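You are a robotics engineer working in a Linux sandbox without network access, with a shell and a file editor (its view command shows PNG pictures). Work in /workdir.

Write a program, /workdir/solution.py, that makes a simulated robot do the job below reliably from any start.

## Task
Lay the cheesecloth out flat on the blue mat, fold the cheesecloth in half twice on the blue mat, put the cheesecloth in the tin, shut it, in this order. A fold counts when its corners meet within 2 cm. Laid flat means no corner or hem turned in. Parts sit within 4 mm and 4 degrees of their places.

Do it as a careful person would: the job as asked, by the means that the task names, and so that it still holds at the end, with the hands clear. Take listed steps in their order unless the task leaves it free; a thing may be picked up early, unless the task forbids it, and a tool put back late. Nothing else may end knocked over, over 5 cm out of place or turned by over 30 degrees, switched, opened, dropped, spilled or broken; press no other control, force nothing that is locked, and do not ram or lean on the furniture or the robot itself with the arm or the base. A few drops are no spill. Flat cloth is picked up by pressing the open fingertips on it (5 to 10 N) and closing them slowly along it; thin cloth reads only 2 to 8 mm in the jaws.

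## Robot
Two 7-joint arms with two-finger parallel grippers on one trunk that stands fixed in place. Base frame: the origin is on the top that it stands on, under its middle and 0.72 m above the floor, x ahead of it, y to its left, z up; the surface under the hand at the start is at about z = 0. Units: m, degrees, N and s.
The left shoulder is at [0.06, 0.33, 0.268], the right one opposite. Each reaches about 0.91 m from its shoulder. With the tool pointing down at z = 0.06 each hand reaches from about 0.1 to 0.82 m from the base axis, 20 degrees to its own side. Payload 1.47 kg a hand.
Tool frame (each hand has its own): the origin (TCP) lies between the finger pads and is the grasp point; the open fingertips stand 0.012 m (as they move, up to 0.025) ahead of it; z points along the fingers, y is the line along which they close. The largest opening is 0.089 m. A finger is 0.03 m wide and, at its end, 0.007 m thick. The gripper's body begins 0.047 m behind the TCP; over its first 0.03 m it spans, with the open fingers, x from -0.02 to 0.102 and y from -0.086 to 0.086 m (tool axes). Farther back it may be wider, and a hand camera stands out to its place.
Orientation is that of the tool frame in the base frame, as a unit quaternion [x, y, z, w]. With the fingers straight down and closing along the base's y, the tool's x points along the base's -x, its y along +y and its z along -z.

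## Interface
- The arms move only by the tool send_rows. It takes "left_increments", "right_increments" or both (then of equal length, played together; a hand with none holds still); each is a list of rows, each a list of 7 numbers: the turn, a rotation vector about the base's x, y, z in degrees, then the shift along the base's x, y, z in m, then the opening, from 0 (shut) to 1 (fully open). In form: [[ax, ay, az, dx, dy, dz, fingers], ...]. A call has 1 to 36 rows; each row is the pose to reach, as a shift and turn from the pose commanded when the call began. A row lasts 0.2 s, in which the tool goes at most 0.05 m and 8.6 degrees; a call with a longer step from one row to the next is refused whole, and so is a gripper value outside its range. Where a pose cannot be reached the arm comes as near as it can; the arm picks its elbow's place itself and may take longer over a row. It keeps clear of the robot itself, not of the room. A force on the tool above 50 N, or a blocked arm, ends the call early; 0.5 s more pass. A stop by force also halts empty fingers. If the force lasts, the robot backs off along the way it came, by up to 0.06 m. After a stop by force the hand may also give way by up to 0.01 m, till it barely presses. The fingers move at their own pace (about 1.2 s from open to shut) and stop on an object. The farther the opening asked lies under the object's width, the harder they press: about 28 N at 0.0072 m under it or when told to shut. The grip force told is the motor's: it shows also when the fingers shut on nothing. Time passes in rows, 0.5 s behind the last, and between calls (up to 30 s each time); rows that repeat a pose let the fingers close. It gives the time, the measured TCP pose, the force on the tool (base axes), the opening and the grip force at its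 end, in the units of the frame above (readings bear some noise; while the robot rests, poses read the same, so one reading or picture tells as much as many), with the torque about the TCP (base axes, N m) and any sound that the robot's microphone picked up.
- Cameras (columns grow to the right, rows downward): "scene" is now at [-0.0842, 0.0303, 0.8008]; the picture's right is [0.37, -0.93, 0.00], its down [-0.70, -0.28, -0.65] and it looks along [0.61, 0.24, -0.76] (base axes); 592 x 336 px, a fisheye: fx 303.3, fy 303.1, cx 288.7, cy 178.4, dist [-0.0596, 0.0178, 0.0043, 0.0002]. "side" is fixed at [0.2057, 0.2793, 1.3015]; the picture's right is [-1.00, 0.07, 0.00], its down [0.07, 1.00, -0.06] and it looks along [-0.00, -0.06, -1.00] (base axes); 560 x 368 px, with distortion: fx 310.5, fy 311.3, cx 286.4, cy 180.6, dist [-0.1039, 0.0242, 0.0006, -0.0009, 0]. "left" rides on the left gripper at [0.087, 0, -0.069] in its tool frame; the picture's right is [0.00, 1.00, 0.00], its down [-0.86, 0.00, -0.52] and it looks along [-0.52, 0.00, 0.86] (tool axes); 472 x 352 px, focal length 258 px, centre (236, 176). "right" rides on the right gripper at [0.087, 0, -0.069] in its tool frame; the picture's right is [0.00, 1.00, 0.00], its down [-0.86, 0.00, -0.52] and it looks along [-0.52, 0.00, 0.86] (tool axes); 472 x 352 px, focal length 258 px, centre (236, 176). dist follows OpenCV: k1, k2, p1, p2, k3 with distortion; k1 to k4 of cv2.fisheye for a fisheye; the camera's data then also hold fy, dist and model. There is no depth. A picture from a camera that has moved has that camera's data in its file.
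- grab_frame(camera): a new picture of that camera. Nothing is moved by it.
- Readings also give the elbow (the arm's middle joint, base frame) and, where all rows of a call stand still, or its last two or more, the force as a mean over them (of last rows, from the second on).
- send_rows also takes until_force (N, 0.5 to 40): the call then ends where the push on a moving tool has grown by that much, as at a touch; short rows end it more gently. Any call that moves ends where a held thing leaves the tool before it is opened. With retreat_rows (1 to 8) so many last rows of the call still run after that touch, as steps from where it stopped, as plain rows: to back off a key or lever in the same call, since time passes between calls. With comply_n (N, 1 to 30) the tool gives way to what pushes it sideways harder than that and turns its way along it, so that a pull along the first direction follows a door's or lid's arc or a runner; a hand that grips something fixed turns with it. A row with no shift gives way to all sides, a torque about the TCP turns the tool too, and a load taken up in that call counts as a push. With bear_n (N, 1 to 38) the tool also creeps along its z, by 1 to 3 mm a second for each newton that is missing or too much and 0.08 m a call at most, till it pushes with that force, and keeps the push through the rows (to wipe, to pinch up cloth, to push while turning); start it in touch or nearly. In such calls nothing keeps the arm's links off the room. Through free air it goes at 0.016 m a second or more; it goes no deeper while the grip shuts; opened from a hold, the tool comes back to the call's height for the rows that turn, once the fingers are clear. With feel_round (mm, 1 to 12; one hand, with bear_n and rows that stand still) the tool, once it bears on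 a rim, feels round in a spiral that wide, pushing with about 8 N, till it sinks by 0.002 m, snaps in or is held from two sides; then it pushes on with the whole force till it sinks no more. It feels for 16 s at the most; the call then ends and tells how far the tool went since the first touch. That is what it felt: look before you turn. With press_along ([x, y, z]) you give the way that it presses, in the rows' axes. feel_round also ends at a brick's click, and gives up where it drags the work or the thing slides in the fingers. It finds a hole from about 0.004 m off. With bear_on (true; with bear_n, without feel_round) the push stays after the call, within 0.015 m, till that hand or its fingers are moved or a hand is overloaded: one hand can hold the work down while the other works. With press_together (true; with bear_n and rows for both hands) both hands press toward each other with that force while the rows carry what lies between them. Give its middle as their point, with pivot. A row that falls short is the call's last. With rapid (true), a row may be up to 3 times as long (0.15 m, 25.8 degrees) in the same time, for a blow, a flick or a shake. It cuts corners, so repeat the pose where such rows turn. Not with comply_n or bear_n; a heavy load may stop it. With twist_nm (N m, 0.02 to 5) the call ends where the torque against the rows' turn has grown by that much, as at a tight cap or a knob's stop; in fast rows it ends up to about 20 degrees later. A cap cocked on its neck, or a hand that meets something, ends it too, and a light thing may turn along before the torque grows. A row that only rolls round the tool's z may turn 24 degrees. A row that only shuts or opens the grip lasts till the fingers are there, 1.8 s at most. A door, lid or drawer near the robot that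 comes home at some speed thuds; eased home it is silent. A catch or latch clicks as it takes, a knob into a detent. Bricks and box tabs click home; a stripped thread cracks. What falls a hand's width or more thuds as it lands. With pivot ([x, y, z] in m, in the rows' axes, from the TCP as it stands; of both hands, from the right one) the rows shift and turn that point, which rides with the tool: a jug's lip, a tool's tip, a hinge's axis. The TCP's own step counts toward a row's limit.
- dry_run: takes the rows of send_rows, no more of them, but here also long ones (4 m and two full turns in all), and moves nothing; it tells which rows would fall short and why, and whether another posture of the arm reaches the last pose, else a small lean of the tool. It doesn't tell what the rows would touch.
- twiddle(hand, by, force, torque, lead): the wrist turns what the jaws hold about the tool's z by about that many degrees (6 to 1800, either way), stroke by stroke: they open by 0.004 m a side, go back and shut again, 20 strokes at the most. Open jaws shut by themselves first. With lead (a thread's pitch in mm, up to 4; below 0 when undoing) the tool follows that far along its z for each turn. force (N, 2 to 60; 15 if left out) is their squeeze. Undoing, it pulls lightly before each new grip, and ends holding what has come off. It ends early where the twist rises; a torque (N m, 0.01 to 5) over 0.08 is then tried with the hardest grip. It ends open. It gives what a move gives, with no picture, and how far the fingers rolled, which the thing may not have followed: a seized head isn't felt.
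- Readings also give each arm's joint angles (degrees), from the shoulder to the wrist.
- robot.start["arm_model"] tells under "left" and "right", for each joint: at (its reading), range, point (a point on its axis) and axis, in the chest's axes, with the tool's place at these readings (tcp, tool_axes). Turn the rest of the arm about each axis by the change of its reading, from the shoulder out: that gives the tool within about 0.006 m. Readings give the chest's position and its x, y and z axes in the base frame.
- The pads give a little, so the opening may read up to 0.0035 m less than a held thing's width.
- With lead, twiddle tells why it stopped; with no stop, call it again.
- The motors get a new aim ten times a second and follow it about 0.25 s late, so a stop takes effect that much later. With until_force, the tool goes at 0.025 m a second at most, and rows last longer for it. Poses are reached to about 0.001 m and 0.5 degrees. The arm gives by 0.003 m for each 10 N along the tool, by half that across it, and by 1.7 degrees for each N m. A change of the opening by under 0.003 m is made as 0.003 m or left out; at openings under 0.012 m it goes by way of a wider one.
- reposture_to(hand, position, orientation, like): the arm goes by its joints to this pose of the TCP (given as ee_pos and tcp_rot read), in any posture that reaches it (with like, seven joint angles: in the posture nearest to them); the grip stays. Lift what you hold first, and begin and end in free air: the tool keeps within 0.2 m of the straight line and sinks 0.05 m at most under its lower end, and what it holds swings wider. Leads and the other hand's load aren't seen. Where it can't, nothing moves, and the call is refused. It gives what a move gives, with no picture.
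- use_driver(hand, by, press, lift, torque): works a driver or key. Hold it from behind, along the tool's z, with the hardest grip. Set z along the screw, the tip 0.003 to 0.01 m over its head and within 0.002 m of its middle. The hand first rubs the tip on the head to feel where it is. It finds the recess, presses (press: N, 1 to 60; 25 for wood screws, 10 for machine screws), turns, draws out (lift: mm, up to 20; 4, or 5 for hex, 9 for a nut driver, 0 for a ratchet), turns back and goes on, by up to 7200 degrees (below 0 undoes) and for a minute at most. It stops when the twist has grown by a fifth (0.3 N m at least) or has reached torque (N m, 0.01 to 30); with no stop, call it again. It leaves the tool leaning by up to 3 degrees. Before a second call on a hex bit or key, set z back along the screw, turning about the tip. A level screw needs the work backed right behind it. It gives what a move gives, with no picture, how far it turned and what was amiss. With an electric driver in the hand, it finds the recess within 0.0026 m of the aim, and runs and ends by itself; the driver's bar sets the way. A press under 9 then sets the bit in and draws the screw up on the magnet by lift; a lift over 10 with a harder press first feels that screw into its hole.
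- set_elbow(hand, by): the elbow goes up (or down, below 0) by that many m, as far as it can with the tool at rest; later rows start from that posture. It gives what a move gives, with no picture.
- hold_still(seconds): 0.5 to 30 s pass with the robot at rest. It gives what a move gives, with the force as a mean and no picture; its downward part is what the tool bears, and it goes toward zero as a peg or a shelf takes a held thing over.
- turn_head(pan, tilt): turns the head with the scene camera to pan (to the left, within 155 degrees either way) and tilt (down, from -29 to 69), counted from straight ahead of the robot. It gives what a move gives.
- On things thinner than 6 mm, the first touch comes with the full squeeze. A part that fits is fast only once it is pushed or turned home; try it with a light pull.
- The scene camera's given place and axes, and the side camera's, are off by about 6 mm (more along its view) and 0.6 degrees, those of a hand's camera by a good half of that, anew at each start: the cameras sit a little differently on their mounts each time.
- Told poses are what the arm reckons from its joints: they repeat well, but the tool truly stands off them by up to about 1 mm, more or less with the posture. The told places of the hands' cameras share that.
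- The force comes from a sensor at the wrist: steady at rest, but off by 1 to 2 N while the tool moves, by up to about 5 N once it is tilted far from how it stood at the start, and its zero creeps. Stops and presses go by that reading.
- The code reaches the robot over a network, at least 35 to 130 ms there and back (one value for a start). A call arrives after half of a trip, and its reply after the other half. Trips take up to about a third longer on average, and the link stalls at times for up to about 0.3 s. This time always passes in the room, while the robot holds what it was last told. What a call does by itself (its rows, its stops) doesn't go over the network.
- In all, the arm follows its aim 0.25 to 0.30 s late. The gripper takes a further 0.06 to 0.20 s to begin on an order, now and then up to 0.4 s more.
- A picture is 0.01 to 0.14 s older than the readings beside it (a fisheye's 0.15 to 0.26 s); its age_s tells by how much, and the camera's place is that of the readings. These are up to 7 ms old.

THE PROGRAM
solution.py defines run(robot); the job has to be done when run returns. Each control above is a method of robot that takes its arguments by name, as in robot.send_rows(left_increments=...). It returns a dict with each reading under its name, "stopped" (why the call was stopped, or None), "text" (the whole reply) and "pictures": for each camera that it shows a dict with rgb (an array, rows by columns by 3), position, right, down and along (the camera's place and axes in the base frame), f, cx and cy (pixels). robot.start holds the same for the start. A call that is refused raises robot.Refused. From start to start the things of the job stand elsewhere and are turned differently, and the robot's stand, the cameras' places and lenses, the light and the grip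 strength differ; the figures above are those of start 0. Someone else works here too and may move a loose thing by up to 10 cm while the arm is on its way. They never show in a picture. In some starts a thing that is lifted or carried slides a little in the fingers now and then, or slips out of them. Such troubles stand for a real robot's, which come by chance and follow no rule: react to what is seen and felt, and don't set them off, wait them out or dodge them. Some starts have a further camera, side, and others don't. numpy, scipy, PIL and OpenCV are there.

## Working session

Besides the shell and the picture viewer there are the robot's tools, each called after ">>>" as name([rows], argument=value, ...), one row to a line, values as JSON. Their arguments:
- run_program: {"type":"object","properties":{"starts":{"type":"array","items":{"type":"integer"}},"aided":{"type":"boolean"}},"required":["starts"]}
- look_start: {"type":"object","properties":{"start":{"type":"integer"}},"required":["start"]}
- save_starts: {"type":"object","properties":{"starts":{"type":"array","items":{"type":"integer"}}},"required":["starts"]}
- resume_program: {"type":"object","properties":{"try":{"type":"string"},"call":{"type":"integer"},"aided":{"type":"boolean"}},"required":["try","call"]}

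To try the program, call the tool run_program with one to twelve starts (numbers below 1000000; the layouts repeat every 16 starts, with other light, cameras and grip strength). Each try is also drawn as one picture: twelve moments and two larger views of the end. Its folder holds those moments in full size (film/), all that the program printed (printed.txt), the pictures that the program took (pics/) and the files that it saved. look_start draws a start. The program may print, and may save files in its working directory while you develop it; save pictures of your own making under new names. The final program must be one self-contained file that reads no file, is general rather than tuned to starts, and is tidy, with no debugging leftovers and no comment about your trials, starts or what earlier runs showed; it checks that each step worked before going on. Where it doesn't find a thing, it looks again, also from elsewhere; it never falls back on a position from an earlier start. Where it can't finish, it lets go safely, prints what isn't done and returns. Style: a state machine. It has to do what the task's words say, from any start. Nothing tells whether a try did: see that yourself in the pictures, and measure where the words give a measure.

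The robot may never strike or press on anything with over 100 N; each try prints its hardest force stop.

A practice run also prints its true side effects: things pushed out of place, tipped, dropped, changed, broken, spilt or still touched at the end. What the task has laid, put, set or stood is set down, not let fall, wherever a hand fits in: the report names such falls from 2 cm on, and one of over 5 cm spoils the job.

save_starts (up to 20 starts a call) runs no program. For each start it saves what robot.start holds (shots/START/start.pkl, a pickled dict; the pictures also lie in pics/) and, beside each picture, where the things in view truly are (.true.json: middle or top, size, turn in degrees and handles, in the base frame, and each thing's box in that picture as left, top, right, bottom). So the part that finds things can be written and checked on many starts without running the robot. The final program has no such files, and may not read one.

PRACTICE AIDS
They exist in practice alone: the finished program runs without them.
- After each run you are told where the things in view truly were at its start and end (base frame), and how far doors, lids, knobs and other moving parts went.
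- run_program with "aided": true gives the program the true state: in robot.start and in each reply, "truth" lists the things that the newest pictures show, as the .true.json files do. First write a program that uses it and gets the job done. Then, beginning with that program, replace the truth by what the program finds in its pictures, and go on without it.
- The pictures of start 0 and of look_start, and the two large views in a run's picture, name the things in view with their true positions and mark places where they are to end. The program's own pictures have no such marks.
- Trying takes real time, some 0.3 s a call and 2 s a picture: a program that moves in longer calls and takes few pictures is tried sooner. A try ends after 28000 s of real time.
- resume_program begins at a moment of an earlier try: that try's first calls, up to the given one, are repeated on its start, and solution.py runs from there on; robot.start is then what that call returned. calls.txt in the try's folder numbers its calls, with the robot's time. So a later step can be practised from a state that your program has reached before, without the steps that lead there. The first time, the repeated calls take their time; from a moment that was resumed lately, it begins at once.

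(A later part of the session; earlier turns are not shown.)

```bash
cd /workdir; sed -n 1,360p src/d_job.py
```

```text
# ---------------------------------------------------------------- handling cloth

PINCH = 0.45            # the opening from which flat cloth is pinched up
PINCH_AT = 0.032        # the middle of a pinch at a corner, along the hem that the jaws close along ...
PINCH_IN = 0.012        # ... and in from that hem
DIAGONAL_SPAN = 0.338   # the least distance of hands that hold opposite corners taut
HEM_SPAN = 0.207        # that of hands at the two ends of a hem
STRIP_TAKE = 0.04       # how much of the strip's end the jaws take in ...
RIGHT_IN = 0.012
PACKET_TAKE = 0.048     # how much of the packet's corner they take in
OVERHANG = 0.007
PRESHIFT = 0.0
PITCH = -12
SIDES = {'left': 1, 'right': -1}


@dataclass
class Spot:
    """Where to pinch: the place, the way in which the jaws close, the yaw that suits best,
    the heading in which the cloth leaves the hand, and whether that is surely at a corner."""
    place: np.ndarray
    way: np.ndarray
    suits: float
    leaves: float
    cornered: bool = False

    @classmethod
    def at_corner(cls, corner, hem, along=PINCH_AT):
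        """A pinch that closes along the corner's first (0) or second (1) hem."""
        way = corner.hems[hem]
        return cls(corner.tip + way * along + corner.hems[1 - hem] * PINCH_IN, way,
                   heading(way) + (90 if hem else -90), heading(-corner.out), corner.score > 0.5)


class Fingers:
    """Takes hold of cloth, carries it and lets it go."""

    def __init__(self, body, scene):
        self.body, self.scene = body, scene
        self.twist = {}         # for a hand that holds cloth: its yaw less the heading in which the cloth leaves it ...
        self.cornered = {}      # ... and whether it surely holds a corner

    def holds(self, hand):
        return self.body.grip[hand] == 0 and self.body.gap(hand) > 0.0012

    def check_hold(self, hands):
        for hand in hands:
            if not self.holds(hand):
                raise Setback(f'the {hand} hand holds no cloth')

    @staticmethod
    def jaw_yaw(hand, place, way, suits):
        yaws = [wrist_yaw(hand, place, heading(way) + turn) for turn in (90, -90)]
        return min((y for y in yaws if abs(y - azimuth(hand, place) + 180) < 165), key=lambda y: abs(wrap(y - suits)))

    @staticmethod
    def on_edge(pose):
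        """Where the tool leans across its jaws, it is the lower edges of the fingertips that are to stand on their place."""
        across = pose.lean @ unit(pose.yaw)
        return pose.moved(0.014 * np.sign(round(across)) * np.r_[unit(pose.yaw), math.sin(math.radians(across))])

    def pinch_pose(self, hand, spot):
        yaw = self.jaw_yaw(hand, spot.place, spot.way, spot.suits)
        return self.on_edge(self.body.eased(hand, [*spot.place, MAT_TOP + 0.004], yaw, unit(yaw), spare=0.4))

    def rub(self, ways, start, end, force, tilt=lambda opening: 0):
        """Bears on the cloth with the fingertips and changes their opening slowly. For each hand, ways points to the finger
        that stays in place, if one does; tilt gives, for an opening, how many degrees the tool is to lean that way."""
        openings = np.linspace(start, end, max(4, round(abs(end - start) * 18)) + 1)
        openings = [start, start, *(o for o in openings if not 0 < o < 0.14), end]
        rows = {}
        for hand, way in ways.items():
            here = self.body.pose(hand)
            rows[hand] = [Pose.tips_at(here.tips + np.r_[way * (start - o) * JAW / 2, 0], here.yaw, here.lean + way * (tilt(o) - tilt(start)))
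                          for o in openings]
        self.body.play(rows, dict.fromkeys(ways, np.array(openings)), bear_n=force)

    def pinch(self, spots):
        """Pinches up one layer at each hand's spot; tells whether all hands hold."""
        body = self.body
        poses = {hand: self.pinch_pose(hand, spot) for hand, spot in spots.items()}
        for hand, spot in spots.items():
            self.twist[hand], self.cornered[hand] = poses[hand].yaw - spot.leaves, spot.cornered
        body.hover(poses, PINCH)
        body.move(poses, speed=0.12)
        self.rub(dict.fromkeys(poses, np.zeros(2)), PINCH, 0.0, 7)
        body.move({hand: pose.moved(0.025 * UP) for hand, pose in poses.items()})
        return all(map(self.holds, poses))

    def scoop(self, spots, layers, take, leans=None):
        """Takes all layers by their edge: one fingertip pins them, the other slides along the mat and pushes the edge up to it.
        The spots lie on that edge; the left hand's camera checks them once more. Gives the hands' poses."""
        body, scene, wide = self.body, self.scene, (take + 0.006) / JAW

        def tilt(opening):
            """What keeps one fingertip on the mat while the other stands on the layers."""
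            return math.degrees(math.atan2(0.0011 * layers, max(opening * JAW, 0.008) + 0.005))

        def astride(hand, edge):
            spot = spots[hand]
            yaw, lean = self.jaw_yaw(hand, edge, spot.way, spot.suits), tilt(wide) * spot.way + (leans or {}).get(hand, 0)
            return self.on_edge(Pose.tips_at([*(edge + spot.way * (take - wide * JAW / 2)), MAT_TOP + 0.007], yaw, lean))

        body.hover({hand: astride(hand, spot.place) for hand, spot in spots.items()}, wide)
        cloth, first = scene.cloth('left', scene.camera('left')), spots['left']
        shift = cloth and cloth.rim(first.place, -first.way) - first.place
        if cloth is None or length(shift) > 0.012:
            raise Setback('the cloth is not where it was')
        poses = {hand: astride(hand, spot.place + shift) for hand, spot in spots.items()}
        body.move({hand: [pose.moved(0.03 * UP), pose] for hand, pose in poses.items()}, speed=0.1)
        if layers == 2 and PRESHIFT:
            self.shove({'left': PRESHIFT * first.way})
        self.rub({hand: spot.way for hand, spot in spots.items()}, wide, 0.0, 14, tilt)
        if body.gap('left') > 0.0075:       # the edge has rolled up; room to spring back sets it free
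            self.rub({'left': first.way}, 0.0, 0.22, 14, tilt)
            self.rub({'left': first.way}, 0.22, 0.0, 14, tilt)
        return {hand: body.pose(hand) for hand in spots}

    def check_layers(self, scooped, way):
        """Lifts a scooped edge a little. Where a layer stays behind on the mat, it lays the others back on that."""
        def lifted(inward, up):
            return {hand: pose.moved(np.r_[inward * way, up]) for hand, pose in scooped.items()}

        self.body.move({hand: [lifted(0.005, 0.02)[hand], lifted(0.04, 0.055)[hand]] for hand in scooped}, speed=0.1)
        if all(map(self.holds, scooped)) and not self.scene.cloth_beyond(self.scene.camera('left'), scooped['left'].tips[:2], -way):
            return
        self.body.move({hand: [lifted(0.0, 0.02)[hand], lifted(0.0, 0.006)[hand]] for hand in scooped}, speed=0.06)
        self.release(scooped, 0.45, -way)
        raise Setback('a layer was missed')

    def shove(self, shifts, force=5):
        """Bears on the cloth and slides its top layer a little."""
        rows = {hand: [self.body.pose(hand).moved(np.r_[share * shift, 0]) for share in (0, 0, 0, 0, 0.25, 0.5, 0.75, 1, 1)]
                for hand, shift in shifts.items()}
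        self.body.play(rows, bear_n=force)

    def knead(self, hand, pin, out, layers, openings):
        """Pins the cloth with one fingertip; the other rubs out from there, back, and out again, to these openings."""
        body, yaw = self.body, self.jaw_yaw(hand, pin, out, self.body.pose(hand).yaw)
        pose = self.on_edge(body.eased(hand, [*pin, MAT_TOP + 0.003 + 0.0015 * layers], yaw, unit(yaw), spare=0.3))
        body.hover({hand: pose}, 0.0, 0.04)
        body.set_grips({hand: 0.0})
        body.move({hand: pose}, speed=0.08)
        for start, end in zip([0.0, *openings], openings):
            self.rub({hand: -out}, start, end, 7)
        body.withdraw([hand])

    def yaw_for(self, hand, leaves, *places):
        """The yaw at which the cloth leaves a hand with that heading, as far as the wrist allows at all the places."""
        bearings = [azimuth(hand, place) for place in places]
        low, high = max(bearings) - 335, min(bearings) - 25
        return float(np.clip((low + high) / 2 + wrap(leaves + self.twist[hand] - (low + high) / 2), low, high))

    def abreast(self, x, y, z, span, yaws, way=None):
        """Poses for both hands, side by side."""
        return {h: self.body.eased(h, [x, y + sign * span / 2, z], yaws[h], way) for h, sign in SIDES.items()}

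    def carry(self, *stages, **options):
        self.body.move({hand: [stage[hand] for stage in stages] for hand in stages[0]}, may_lean=True, **options)
        self.check_hold(stages[0])

    def stretch(self, most):
        """Draws the hands apart till the cloth between them is taut; gives their distance."""
        body = self.body
        here = {hand: body.pose(hand) for hand in HANDS}
        way = direction(here['left'].tips - here['right'].tips)
        body.move({h: here[h].moved(sign * way * most / 2) for h, sign in SIDES.items()}, speed=0.025, may_lean=True, until_force=2.5)
        self.check_hold(HANDS)
        return length(body.pose('left').tips - body.pose('right').tips)

    def release(self, hands, opening=0.55, toward=(0, 0)):
        """Opens the jaws clear of the table. With toward, only the finger on that side moves."""
        body, rows = self.body, {}
        shares = np.array([0.25, 0.5, 0.75, 1, 1, 1])
        for hand in hands:
            here = body.pose(hand)
            shift = np.r_[toward, abs(here.rot.apply([0, 1, 0])[2])] * opening * JAW / 2
            rows[hand] = [here.moved(shift * share) for share in shares]
        body.play(rows, dict.fromkeys(hands, shares * opening))

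    def let_go(self, hands):
        self.release(hands)
        self.body.withdraw(hands)


# ---------------------------------------------------------------- the job

HEAP, LAID, FOLDED_ONCE, FOLDED_TWICE, STOWED, SHUT = range(6)
STEPS = ('lay the cloth out flat', 'fold it once', 'fold it again', 'put it in the tin', 'shut the tin')


class Job:
    """The state machine: each state does one step and returns the next state."""
    MOST_SETBACKS = 14

    def __init__(self, robot):
        self.body = Body(robot)
        self.scene = Scene(self.body)
        self.fingers = Fingers(self.body, self.scene)
        self.stage = HEAP                   # how far the job has come, unless the next look shows otherwise
        self.surveyed = False
        self.cloth_at = self.cloth = self.tin = self.lid = self.lid_place = None
        self.lid_hold = None                # while the lid is held: the fingertips' height over it and the tool's lean
        self.holder = None                  # the hand from which the cloth hangs while it is drawn out
        self.loose_end = None               # where the corners of a cloth that is still folded are known to lie
        self.handovers = self.misses = self.mends = 0

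    def run(self):
        state, setbacks = self.survey, 0
        while state:
            try:
                state = state()
            except Setback as setback:
                print(f'{state.__name__}: {setback}')
                setbacks += 1
                state = self.recover if setbacks < self.MOST_SETBACKS else self.give_up

    # ---- looking

    def survey(self):
        """Finds the mat and the table's edge, and calibrates both cameras on the mat."""
        body, scene = self.body, self.scene
        body.park('left')
        first = scene.find_mat()
        body.elbow_limit = scene.mat_high[0] - 0.58
        scene.calibrate('right', first)
        scene.find_table_edge(remounted(first[0], scene.mount['right']))
        body.park('right')
        scene.calibrate('left')
        self.cloth_at = np.array([scene.edge_x - 0.2, scene.mat_low[1] - 0.17])
        self.surveyed = True
        return self.assess

    def see_cloth(self, hand, point, height, yaws=None):
        cloth = self.scene.cloth(hand, self.scene.look(hand, point, height, yaws))
        if cloth is None:
            raise Setback('the cloth is not in sight')
        return cloth

    def find_cloth(self):
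        """The whole cloth as seen from above, looking first where it was left."""
        scene = self.scene
        hand = 'right' if self.stage < FOLDED_ONCE else 'left'
        self.body.park(OTHER[hand])
        height = {HEAP: 0.36, LAID: 0.42, FOLDED_ONCE: 0.34, FOLDED_TWICE: 0.28}[self.stage]
        points = [self.cloth_at, (scene.mat_low + scene.mat_high) / 2, (scene.edge_x - 0.2, -0.15)]
        yaws = [-180, -135, -225] if self.stage == HEAP else [-180]
        for point in points:
            cloth = scene.cloth(hand, scene.look(hand, point, height, yaws))
            height += 0.03
            if cloth and not cloth.in_sight.all():
                cloth = scene.cloth(hand, scene.look(hand, cloth.middle, height, yaws))
            if cloth:
                return cloth
        return None

    def on_mat(self, cloth):
        return ((cloth.edge > self.scene.mat_low - 0.02) & (cloth.edge < self.scene.mat_high + 0.025)).all()

    def square_tips(self):
        """The cloth's near left, near right, far right and far left corners."""
        yaw = wrap(self.cloth.box().yaw, 90)
        return np.array([self.cloth.tip_toward(unit(yaw + turn)) for turn in (135, -135, -45, 45)])

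    def assess(self):
        """Checks the last step by the cloth's shape; a cloth that is not as it should be is laid out anew."""
        cloth = self.cloth = self.find_cloth()
        if cloth is None:
            return self.fetch_back
        self.cloth_at, box = cloth.middle, cloth.box()
        if self.on_mat(cloth) and cloth.area > 0.92 * box.length * box.width and cloth.crease() < 0.05:
            if box.width > CLOTH_SIDE - 0.02 and abs(wrap(box.yaw, 90)) < 20 and length(cloth.bluntest()[1]) < 0.017:
                self.stage = LAID
                return self.fold_once
            if self.stage == FOLDED_ONCE and abs(box.length - CLOTH_SIDE) < 0.018 and -0.006 < box.width - CLOTH_SIDE / 2 < 0.017:
                return self.fold_twice
            if self.stage == FOLDED_TWICE and box.length < CLOTH_SIDE / 2 + 0.02 and box.width > CLOTH_SIDE / 2 - 0.012 \
                    and cloth.crease() < 0.012:
                return self.stow
        if self.stage == LAID and self.mends < 4 and self.on_mat(cloth) and cloth.area > 0.75 * CLOTH_SIDE ** 2:
            return self.mend
        if self.stage != HEAP:
            self.stage = HEAP
            raise Setback('the cloth does not lie as it should')
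        return self.take_heap

    # ---- laying out

    @staticmethod
    def corner_spot(hand, corner):
        """The right hand takes a corner at its tip. The left one takes it some way along a hem,
        so that the cloth will fold a little off its diagonal."""
        if hand == 'right':
            return Spot.at_corner(corner, 1)
        return replace(Spot.at_corner(corner, 1, float(np.clip(corner.runs[1] - 0.03, PINCH_AT, 0.06))), suits=-160)

    def take_heap(self):
        """Takes hold of the heap, by a corner if one shows. After a miss it tries the next best spot."""
        cloth = self.cloth
        corners = sorted(cloth.corners, key=lambda c: -c.score * min(sum(c.runs), 0.2) * length(c.tip - cloth.middle))
        corners = [corner for corner in corners if corner.score > 0.05]
        if self.loose_end is not None:
            corners.insert(0, cloth.corner_toward(direction(self.loose_end - cloth.middle)))
        spots = [{hand: self.corner_spot(hand, corner) for hand in HANDS} for corner in corners]
        spots += [dict.fromkeys(HANDS, Spot((cloth.middle + 3 * cloth.tip_toward(unit(way))) / 4, unit(way), -180, way + 180))
                  for way in (0, -90, 90, 180)]
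        options = [[(hand, spot[hand]) for hand in ('right', 'left') if self.within_reach(hand, spot[hand])] for spot in spots]
        options = [hands[0] for hands in options if hands]
        if not options:
            raise Setback('the cloth lies out of reach')
        hand, spot = options[self.misses % len(options)]
        self.misses += 1
        self.body.park(OTHER[hand])
        if not self.fingers.pinch({hand: spot}):
            raise Setback('the heap was missed')
        self.holder, self.loose_end, self.handovers, self.misses = hand, None, 0, 0
        return self.draw_out

    def within_reach(self, hand, spot):
        place = spot.place
        if not (0.15 < place[0] < self.scene.edge_x - 0.012 and place[1] < self.scene.mat_high[1] - 0.02
                and 0.22 < length(place - SHOULDER[hand]) < 0.74 and length(place - SHOULDER[OTHER[hand]]) > 0.2):
            return False
        try:
            return self.body.easy(hand, self.fingers.pinch_pose(hand, spot).moved(0.05 * UP), 0.2)
        except Setback:
            return False

    def draw_out(self):
        """Lets the cloth hang from one hand and draws it out on the table; its farthest corner trails behind."""
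        body, fingers, hand = self.body, self.fingers, self.holder
        x, side = float(np.clip(self.scene.edge_x - 0.15, 0.32, 0.38)), SIDES[hand]
        end = self.scene.mat_low[1] + (0.32 if hand == 'left' else -0.28)
        start = end - 0.48 * side
        here, yaw = body.pose(hand), fingers.yaw_for(hand, -90 * side, (x, start), (x, end))
        top = body.eased(hand, [x, start, 0.36], yaw)
        between = here.tips * 0.6 + top.tips * 0.4
        rising = body.eased(hand, [*between[:2], min(between[2] + 0.08, 0.35)], (here.yaw + yaw) / 2)
        fingers.carry({hand: rising}, {hand: top}, wait=2)
        fingers.carry(*({hand: body.eased(hand, [x, y, z], yaw)} for y, z in ((start + 0.33 * side, 0.05), (end, 0.025))), speed=0.18)
        return self.take_trailing_corner

    def take_second(self, hand, point, yaws, choose):
        """Looks, and pinches the spot that choose picks; tries again where the fingers come up empty."""
        for _ in range(3):
            spot = choose(self.see_cloth(hand, point, 0.3, yaws))
            self.fingers.check_hold([OTHER[hand]])
            if length(spot.place - self.body.pose(OTHER[hand]).tips[:2]) < 0.17:
                self.cloth_at, self.loose_end = spot.place, spot.place
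                raise Setback('the cloth has not opened out')
            if self.fingers.pinch({hand: spot}):
                return
            self.body.withdraw([hand])
        raise Setback('the corner was missed')

    def take_trailing_corner(self):
        """Takes that corner too. Unless the hands then hold the ends of a diagonal, the one with the poorer hold lets go."""
        body, fingers, first = self.body, self.fingers, self.holder
```

```bash
cd /workdir; sed -n 360,720p src/d_job.py
```

```text
        body, fingers, first = self.body, self.fingers, self.holder
        second, held = OTHER[first], body.pose(first).tips[:2]

        def trailing(cloth):
            farthest = cloth.edge[np.argmax(np.linalg.norm(cloth.edge - held, axis=1))]
            return self.corner_spot(second, cloth.corner_toward(direction(farthest - held)))

        self.take_second(second, held - [0, 0.3 * SIDES[first]], [-180, -180 + 45 * SIDES[second]], trailing)
        span = float(np.clip(length(body.pose(second).tips[:2] - held), 0.2, 0.3))
        fingers.carry(fingers.abreast(0.38, self.aside(), 0.26, span, self.facing_yaws()))
        span = fingers.stretch(0.42 - span)
        right_suits = abs(wrap(fingers.twist['right'] - 135)) < 30
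        if right_suits and span > DIAGONAL_SPAN:
            return self.halve
        self.handovers += 1
        if self.handovers > 6:
            raise Setback('no two opposite corners were found')
        keep_right = right_suits and fingers.cornered['right'] and span > CLOTH_SIDE - 0.01 and self.handovers % 3
        self.holder = 'right' if keep_right else second
        fingers.let_go([OTHER[self.holder]])
        body.park(OTHER[self.holder])
        return self.draw_out

    def aside(self):
        """The y at which the triangle is laid, its side corner clear of the mat's rim."""
        return min(0.0, self.scene.mat_low[1] - 0.03)

    def facing_yaws(self):
        return {h: self.fingers.yaw_for(h, -90 * side, *((x, self.aside() + 0.18 * side) for x in (0.18, self.scene.edge_x)))
                for h, side in SIDES.items()}

    def halve(self):
        """Lays the cloth down as a triangle, one side corner standing out toward the robot."""
        body, fingers, edge_x = self.body, self.fingers, self.scene.edge_x
        start, end, y, yaws = max(0.175, edge_x - 0.31), edge_x - 0.025, self.aside(), self.facing_yaws()
        span = length(body.pose('left').tips - body.pose('right').tips) - 0.015
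        fingers.carry(fingers.abreast(start, y, 0.26, span, yaws), wait=2)
        fingers.carry(fingers.abreast(start + 0.16, y, 0.07, span, yaws), fingers.abreast(end, y, 0.012, span, yaws), speed=0.15)
        fingers.let_go(['left'])
        return self.take_side_corner

    def take_side_corner(self):
        held = self.body.pose('right').tips[:2]
        self.take_second('left', held + [-0.15, 0.17], [-180, -135, -225], lambda cloth: Spot.at_corner(cloth.corner_toward(unit(180)), 0))
        return self.lay

    def lay(self):
        """With two neighbouring corners held: lets the cloth hang, then draws it over the table's edge onto the mat."""
        body, fingers, scene, ahead = self.body, self.fingers, self.scene, unit(0)
        foot, drop, beyond = SHOULDER['left'], CLOTH_SIDE - 0.02, scene.edge_x + 0.04
        end, y = max(scene.mat_high[0] - 0.022 - drop, foot[0] + 0.08), scene.mat_low[1] + 0.175
        beside_foot = math.sqrt(max(0, 0.104 ** 2 - (end - foot[0]) ** 2))
        if abs(y + HEM_SPAN / 2 - foot[1]) < beside_foot:
            y = foot[1] + beside_foot - HEM_SPAN / 2
        yaws = {h: fingers.yaw_for(h, -45 * sign, (0.25, y + 0.11 * sign), (beyond, y + 0.11 * sign)) for h, sign in SIDES.items()}
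        here = {hand: body.pose(hand) for hand in HANDS}
        span = min(length(here['left'].tips - here['right'].tips), CLOTH_SIDE - 0.11)
        hang = fingers.abreast(scene.edge_x - 0.08, y - 0.05, 0.29, span, yaws, ahead)
        fingers.carry({h: body.eased(h, (2 * here[h].tips + hang[h].tips) / 3 + 0.06 * UP, (2 * here[h].yaw + yaws[h]) / 3)
                       for h in HANDS}, hang)
        span = fingers.stretch(0.10) - 0.006
        if abs(span - HEM_SPAN) > 0.025:
            raise Setback('the hands do not hold the ends of one hem')

        def at(x, z):
            return fingers.abreast(x, y, z, span, yaws, ahead)

        fingers.carry(at(beyond, drop + 0.035), at(beyond, drop - 0.035), wait=2)
        fingers.carry(at(scene.edge_x - 0.07, 0.11), at(end + 0.08, 0.045), at(end + 0.02, 0.028), speed=0.12)
        fingers.carry({h: pose.moved(0.014 * math.sin(math.radians(length(pose.lean))) * UP)
                       for h, pose in at(end, MAT_TOP + 0.006).items()}, speed=0.05)
        self.stage, self.cloth_at, self.mends = LAID, np.array([end + drop / 2, y]), 0
        fingers.rub({h: unit(-90 * sign) for h, sign in SIDES.items()}, 0.0, PINCH, 3)
        body.withdraw(HANDS)
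        return self.assess

    def mend(self):
        """Kneads the place where the laid cloth falls short of a square; that rolls out a corner or a hem that is turned in."""
        cloth, box, (place, lack) = self.cloth, self.cloth.box(), self.cloth.bluntest()
        axes, self.mends = (unit(box.yaw), unit(box.yaw + 90)), self.mends + 1
        out = direction(sum(axis * np.sign(axis @ lack) for axis in axes if abs(axis @ lack) > 0.45 * length(lack)))
        if length(lack) < 0.015:
            out = axes[1] * np.sign(axes[1] @ unit(-45)) * (1 if self.mends < 4 else -1)
            place = cloth.rim(box.middle, out)
        edge = cloth.rim(place + unit(heading(out) + 90) * np.clip(0.15 * cross(out, cloth.middle - place), -0.016, 0.016), out)
        hand = 'right' if place[1] < box.middle[1] else 'left'
        self.body.park(OTHER[hand])
        self.fingers.knead(hand, edge - 0.075 * out, out, 1, [0.75, 0.15, 0.95])
        return self.assess

    # ---- folding

    def fold_once(self):
        """Lifts the cloth by its middle line, so that both halves hang together, and lays them down one on the other."""
        fingers, scene, ahead = self.fingers, self.scene, unit(0)
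        tips = self.square_tips()
        middles = {h: tips[far] + direction(tips[near] - tips[far]) * 0.146 for h, near, far in (('left', 0, 3), ('right', 1, 2))}
        across = direction(middles['left'] - middles['right'])
        along = unit(heading(across) - 90)
        self.body.park('right')
        if not fingers.pinch({h: Spot(self.cloth.rim(middles[h], sign * across) - sign * across * PINCH_IN, along, -90, heading(along))
                              for h, sign in SIDES.items()}):
            raise Setback('a hem was missed')
        self.stage, y = FOLDED_ONCE, scene.mat_low[1] + 0.175
        x, middle_x = min(scene.mat_high[0], 0.47) + 0.05, max(tips[:, 0].mean(), 0.3)
        yaws = {h: fingers.yaw_for(h, 0, (middle_x, y + 0.14 * sign), (x, y + 0.14 * sign)) for h, sign in SIDES.items()}
        fingers.carry(fingers.abreast(middle_x, y, 0.16, CLOTH_SIDE - 0.05, yaws, ahead), speed=0.12)
        span = fingers.stretch(0.06) - 0.008
        fingers.carry(fingers.abreast(x, y, 0.155, span, yaws, ahead), wait=2)
        fingers.carry(*(fingers.abreast(x - back, y, z, span, yaws, ahead) for back, z in ((0.06, 0.105), (0.16, 0.04), (0.2, 0.015))),
                      speed=0.1)
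        fingers.release(HANDS)
        fingers.shove(dict.fromkeys(HANDS, -OVERHANG * ahead))
        self.body.withdraw(HANDS)
        self.cloth_at = np.array([x - 0.145, y])
        return self.assess

    def fold_twice(self):
        """Lifts the strip by its right end, lays its free half down the other way round, and brings the held end back onto that.
        Corners that are not turned over in the jaws do not curl up. The hands lean apart, which keeps the arms clear of each other."""
        body, fingers, scene, box = self.body, self.fingers, self.scene, self.cloth.box()
        along = unit(90 + wrap(box.yaw - 90, 180))
        ahead, end = unit(heading(along) - 90), self.cloth.rim(box.middle, -along)
        far, near = (self.cloth.by_corner(end, -along, side, 0.012) for side in (ahead, -ahead))
        body.go('left', body.eased('left', [*(far + 0.2 * along), 0.1], -180))
        down = fingers.scoop({'left': Spot(far, along, -180, 90), 'right': Spot(near + RIGHT_IN * along, along, 0, 90)}, 2, STRIP_TAKE,
                             {'right': 14 * ahead})
        fingers.check_layers(down, along)
        apart = (down['left'].tips - down['right'].tips)[:2] @ ahead - 0.004

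        def at(place, z, pitch=0.0, turn=0.0):
            """Both hands, with the left one's fingertips at a place."""
            side, left = unit(turn), unit(turn + 90)
            return {'left': Pose.tips_at([*place, z], turn - 180, pitch * left - 4 * side),
                    'right': Pose.tips_at([*(place - apart * side + RIGHT_IN * left * (z < 0.05)), z + 0.004 - RIGHT_IN * (z > 0.1)], turn, 7 * left + 14 * side)}

        def over(y, z, pitch):
            return at(np.array([min(scene.mat_high[0], 0.47) - 0.05, scene.mat_low[1] + y]), z, pitch)

        self.stage, self.cloth_at = FOLDED_TWICE, np.array([min(scene.mat_high[0], 0.47) - 0.1, scene.mat_low[1] + 0.12])
        fingers.carry(over(0.1, 0.2, -8), over(0.02, 0.28, PITCH / 2), over(0.0, 0.285, PITCH), speed=0.12, wait=3)
        fingers.carry(over(0.03, 0.265, PITCH), over(0.13, 0.2, PITCH), over(0.22, 0.12, PITCH), over(0.255, 0.085, PITCH), speed=0.1)
        fingers.carry(over(0.19, 0.105, -12), over(0.13, 0.085, -4), speed=0.1)
        cloth = scene.cloth('left', scene.camera('left'))
        if cloth is None:
            raise Setback('the cloth is not in sight')
        target = cloth.by_corner(cloth.tip_toward(unit(-45)) - [0.02, 0], unit(-90), unit(0), 0.012)
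        landing = target + [0, STRIP_TAKE + 0.003]
        fingers.carry(at(landing + [0, 0.02], 0.049), at(landing, 0.012, 3), speed=0.08, wait=1)
        fingers.release(['left'], 0.45, unit(-90))
        fingers.rub({'right': unit(90)}, 0.0, 0.55, 4)
        body.withdraw(HANDS)
        fingers.knead('left', target + [0, 0.062], unit(-90), 4, [0.6])
        self.target = self.loose_end = target
        return self.assess

    # ---- the tin

    def stow(self):
        """Takes the packet by its four loose corners, so that none can shift, and lays it down along the tin's diagonal."""
        body, fingers, scene, box = self.body, self.fingers, self.scene, self.cloth.box()
        self.tin = scene.find_tin(self.tin)
        out, drop = unit(wrap(box.yaw, 90) - 45), CLOTH_SIDE / math.sqrt(2) + 0.005 - PACKET_TAKE
        down = fingers.scoop({'left': Spot(self.cloth.rim(box.corner_toward(out) + 0.005 * unit(heading(out) + 90), out), -out, -135, heading(-out))}, 4, PACKET_TAKE)
        fingers.check_layers(down, -out)
        here, self.loose_end = down['left'], None
        fingers.carry({'left': body.eased('left', [*(here.tips[:2] - out * 0.1), drop + 0.08], here.yaw)}, speed=0.1)

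        def over_tin(offset, z, lean, aside=0.0):
            diagonal, yaw = unit(self.tin.yaw - 45), here.yaw + wrap(self.tin.yaw - 45 - heading(out))
            place = self.tin.middle + diagonal * offset + unit(yaw) * aside
            return {'left': body.eased('left', [*place, z], yaw, lean=-lean * diagonal, spare=0.4)}

        for aside in (0.03, 0.0, 0.06, 0.03):
            fingers.carry(over_tin(-0.05, drop + 0.1, 0, aside), speed=0.12, wait=1)
            last, self.tin = self.tin, scene.follow_tin(scene.camera('left'), self.tin) or self.tin
            if self.tin is not last and length(self.tin.middle - last.middle) < 0.01:
                break
        else:
            raise Setback('the tin is not in sight')
        end, diagonal = 0.095 - PACKET_TAKE, unit(self.tin.yaw - 45)
        fingers.carry(over_tin(-0.095, drop + 0.08, 25), speed=0.12, wait=3)
        fingers.carry(*(over_tin(offset, z, 25) for offset, z in ((-0.095, drop + 0.025), (-0.06, drop - 0.025), (end - 0.047, 0.075),
                                                                  (end - 0.012, 0.04), (end, 0.016))), speed=0.08)
        fingers.release(['left'], 0.27, diagonal)
        self.stage = STOWED
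        body.withdraw(['left'])
        return self.check_stowed

    def check_stowed(self):
        scene = self.scene
        self.tin = scene.find_tin(self.tin)
        cloth = scene.cloth_in_tin(scene.camera('left'), self.tin)
        box = cloth and cloth.box()
        if not cloth or cloth.area < 0.9 * box.length * box.width or box.width < CLOTH_SIDE / 2 - 0.02 or cloth.crease() > 0.02:
            self.stage = HEAP
            raise Setback('the packet does not lie folded in the tin')
        self.stage = STOWED
        return self.take_lid

    def fetch_back(self):
        """Brings a cloth that lies badly in or on the tin back to the table."""
        body, fingers, scene = self.body, self.fingers, self.scene
        self.stage = HEAP
        body.park('right')
        tin = self.tin = scene.find_tin(self.tin)
        cloth = scene.cloth_in_tin(scene.camera('left'), tin)
        if cloth is None:
            raise Setback('the cloth is not in sight')
        place = tin.middle + np.clip(cloth.middle - tin.middle, -0.04, 0.04)
        if not fingers.pinch({'left': Spot(place, unit(tin.yaw + 90), -180, 0)}):
            raise Setback('the cloth was missed')
        self.cloth_at = np.array([scene.edge_x - 0.17, scene.mat_low[1] + 0.05])
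        fingers.carry(*({'left': body.eased('left', p, -180)} for p in ([*place, 0.33], [*self.cloth_at, 0.33], [*self.cloth_at, 0.03])))
        fingers.let_go(['left'])
        return self.assess

    def take_lid(self):
        """Feels down to the lid astride its handle and grips that."""
        body, scene = self.body, self.scene
        lid = self.lid = scene.find_lid(self.lid)
        yaw = -155 + wrap(lid.yaw + 155, 180)
        pose = body.eased('left', [*lid.middle, lid.top], yaw, unit(yaw), spare=0.1)
        body.hover({'left': pose}, 0.45, 0.06)
        bars = scene.bars(scene.shelf_view(scene.camera('left'), lid.top + 0.02))
        if not any(abs(cross(bar.middle - lid.middle, unit(lid.yaw))) < 0.006 and length(bar.middle - lid.middle) < 0.02 for bar in bars):
            raise Setback('the lid is not where it was')
        body.move({'left': pose.moved(0.012 * UP)}, speed=0.1)
        if not body.move({'left': pose.moved(-0.016 * UP)}, speed=0.02, until_force=4):
            raise Setback('the lid was not felt')
        body.move({'left': body.pose('left').moved(0.005 * UP)})
        body.set_grips({'left': 0.0})
        if not 0.006 < body.gap('left') < 0.02:
            body.set_grips({'left': 0.45})
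            raise Setback('the handle was missed')
        self.lid_hold = body.pose('left').tips[2] - (lid.top if self.covers(lid) else LID_TOP), pose.lean @ unit(yaw)
        if self.covers(lid):
            raise Setback('the lid has to be put on anew')
        self.lid_place = replace(lid, yaw=yaw)
        return self.shut

    def covers(self, lid):
        return self.lid_place is not None and length(lid.middle - self.tin.middle) < TIN_SIDE - 0.02

    def lid_pose(self, middle, yaw, top):
        """The pose that has the held lid level at that place."""
        above, lean = self.lid_hold
        return Pose.tips_at([*middle, top + above], yaw, unit(yaw) * lean)

    def carry_lid(self, middle, yaw, top):
        """Takes the lid over the tin's rim to a place and lowers it till it touches; tells whether it got as low as it should."""
        body, here, high = self.body, self.body.pose('left'), LID_SHUT + 0.035
        between = (here.tips[:2] + middle) / 2 + [0, 0.12 * length(here.tips[:2] - middle)]
        body.move({'left': [self.lid_pose(here.tips[:2], here.yaw, high), self.lid_pose(between, (here.yaw + yaw) / 2, high),
                            self.lid_pose(middle, yaw, high), self.lid_pose(middle, yaw, top + 0.024)]}, speed=0.12)
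        if body.gap('left') < 0.006:
            raise Setback('the lid has slipped out')
        body.move({'left': self.lid_pose(middle, yaw, top - 0.008)}, speed=0.02, until_force=6)
        return body.pose('left').tips[2] - self.lid_hold[0] < top + 0.005

    def let_lid_go(self):
        self.body.set_grips({'left': 0.45})
        self.lid_hold = None
        self.body.withdraw(['left'])

    def shut(self):
        body, tin = self.body, self.tin
        yaw = (-90 if body.pose('left').yaw > -200 else -270) + tin.yaw
        if not self.carry_lid(tin.middle, yaw, LID_SHUT):
            raise Setback('the lid does not go down over the rim')
        self.lid = replace(self.lid, middle=tin.middle)
        self.let_lid_go()
        return self.check_shut

    def check_shut(self):
        lid = self.lid = self.scene.find_lid(self.lid)
        if not self.covers(lid):
            return self.check_stowed
        if length(lid.middle - self.tin.middle) > 0.005 or abs(wrap(lid.yaw - self.tin.yaw, 90)) > 3 or lid.top > LID_SHUT + 0.007:
            return self.take_lid
        self.stage = SHUT
        print('The cloth lies folded in the shut tin.')
        return None

    # ---- setbacks

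    def free_hands(self):
        """Sets down what the hands hold and lifts them clear."""
        body, fingers = self.body, self.fingers
        holding = [hand for hand in HANDS if fingers.holds(hand)]
        for hand in HANDS:
            if hand not in holding and (body.pose(hand).tips[2] < 0.12 or body.close_together()):
                body.withdraw([hand])
        if self.lid_hold:
            if holding:
                self.carry_lid(self.lid_place.middle, self.lid_place.yaw, LID_TOP)
                self.lid = self.lid_place
            self.let_lid_go()
        elif holding:
            for hand in set(HANDS) - set(holding):
                if body.pose(hand).tips[2] > 0.05:
                    body.park(hand)
            here = {hand: body.pose(hand) for hand in holding}
            middle = np.mean([pose.tips for pose in here.values()], axis=0)
            low = middle[2] < 0.04 and middle[0] < self.scene.edge_x and middle[1] < self.scene.mat_high[1]
            place = middle[:2] if low else np.array([self.scene.edge_x - 0.16, np.clip(middle[1], -0.1, self.scene.mat_low[1] + 0.15)])
            heights = [0.015] if low else [max(middle[2], 0.2), 0.03]
            body.move({h: [body.eased(h, [*(p.tips[:2] - middle[:2] + place), z], p.yaw, lean=p.lean * body.close_together())
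                           for z in heights] for h, p in here.items()},
                      may_lean=True)
            self.cloth_at = place
            fingers.let_go(holding)

    def free_hands_plainly(self):
        """The last resort, which no limit of the arms' postures bars: over the table, down to a touch, open, and up."""
        body = self.body
        for hand in HANDS:
            if self.fingers.holds(hand):
                here = body.pose(hand)
                over = here.moved([min(0, self.scene.edge_x - 0.1 - here.tips[0]), 0, 0])
                body.play(body.route({hand: [over, over.moved((0.015 - here.tips[2]) * UP)]}, 0.1, 38), until_force=6)
                body.set_grips({hand: 0.45})
        self.lid_hold = None
        body.play(body.route({h: body.pose(h).moved(max(0, 0.15 - body.pose(h).tips[2]) * UP) for h in HANDS}, 0.15, 38))

    def clear(self):
        try:
            self.free_hands()
        except Setback as setback:
            print(f'free_hands: {setback}')
            self.free_hands_plainly()

    def recover(self):
        self.clear()
        if not self.surveyed:
            return self.survey
        return self.assess if self.stage < STOWED else self.check_shut

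    def give_up(self):
        print('Not done: ' + ', '.join(STEPS[self.stage:]))
        with suppress(Setback):
            self.clear()
        return None


def run(robot):
    Job(robot).run()
```

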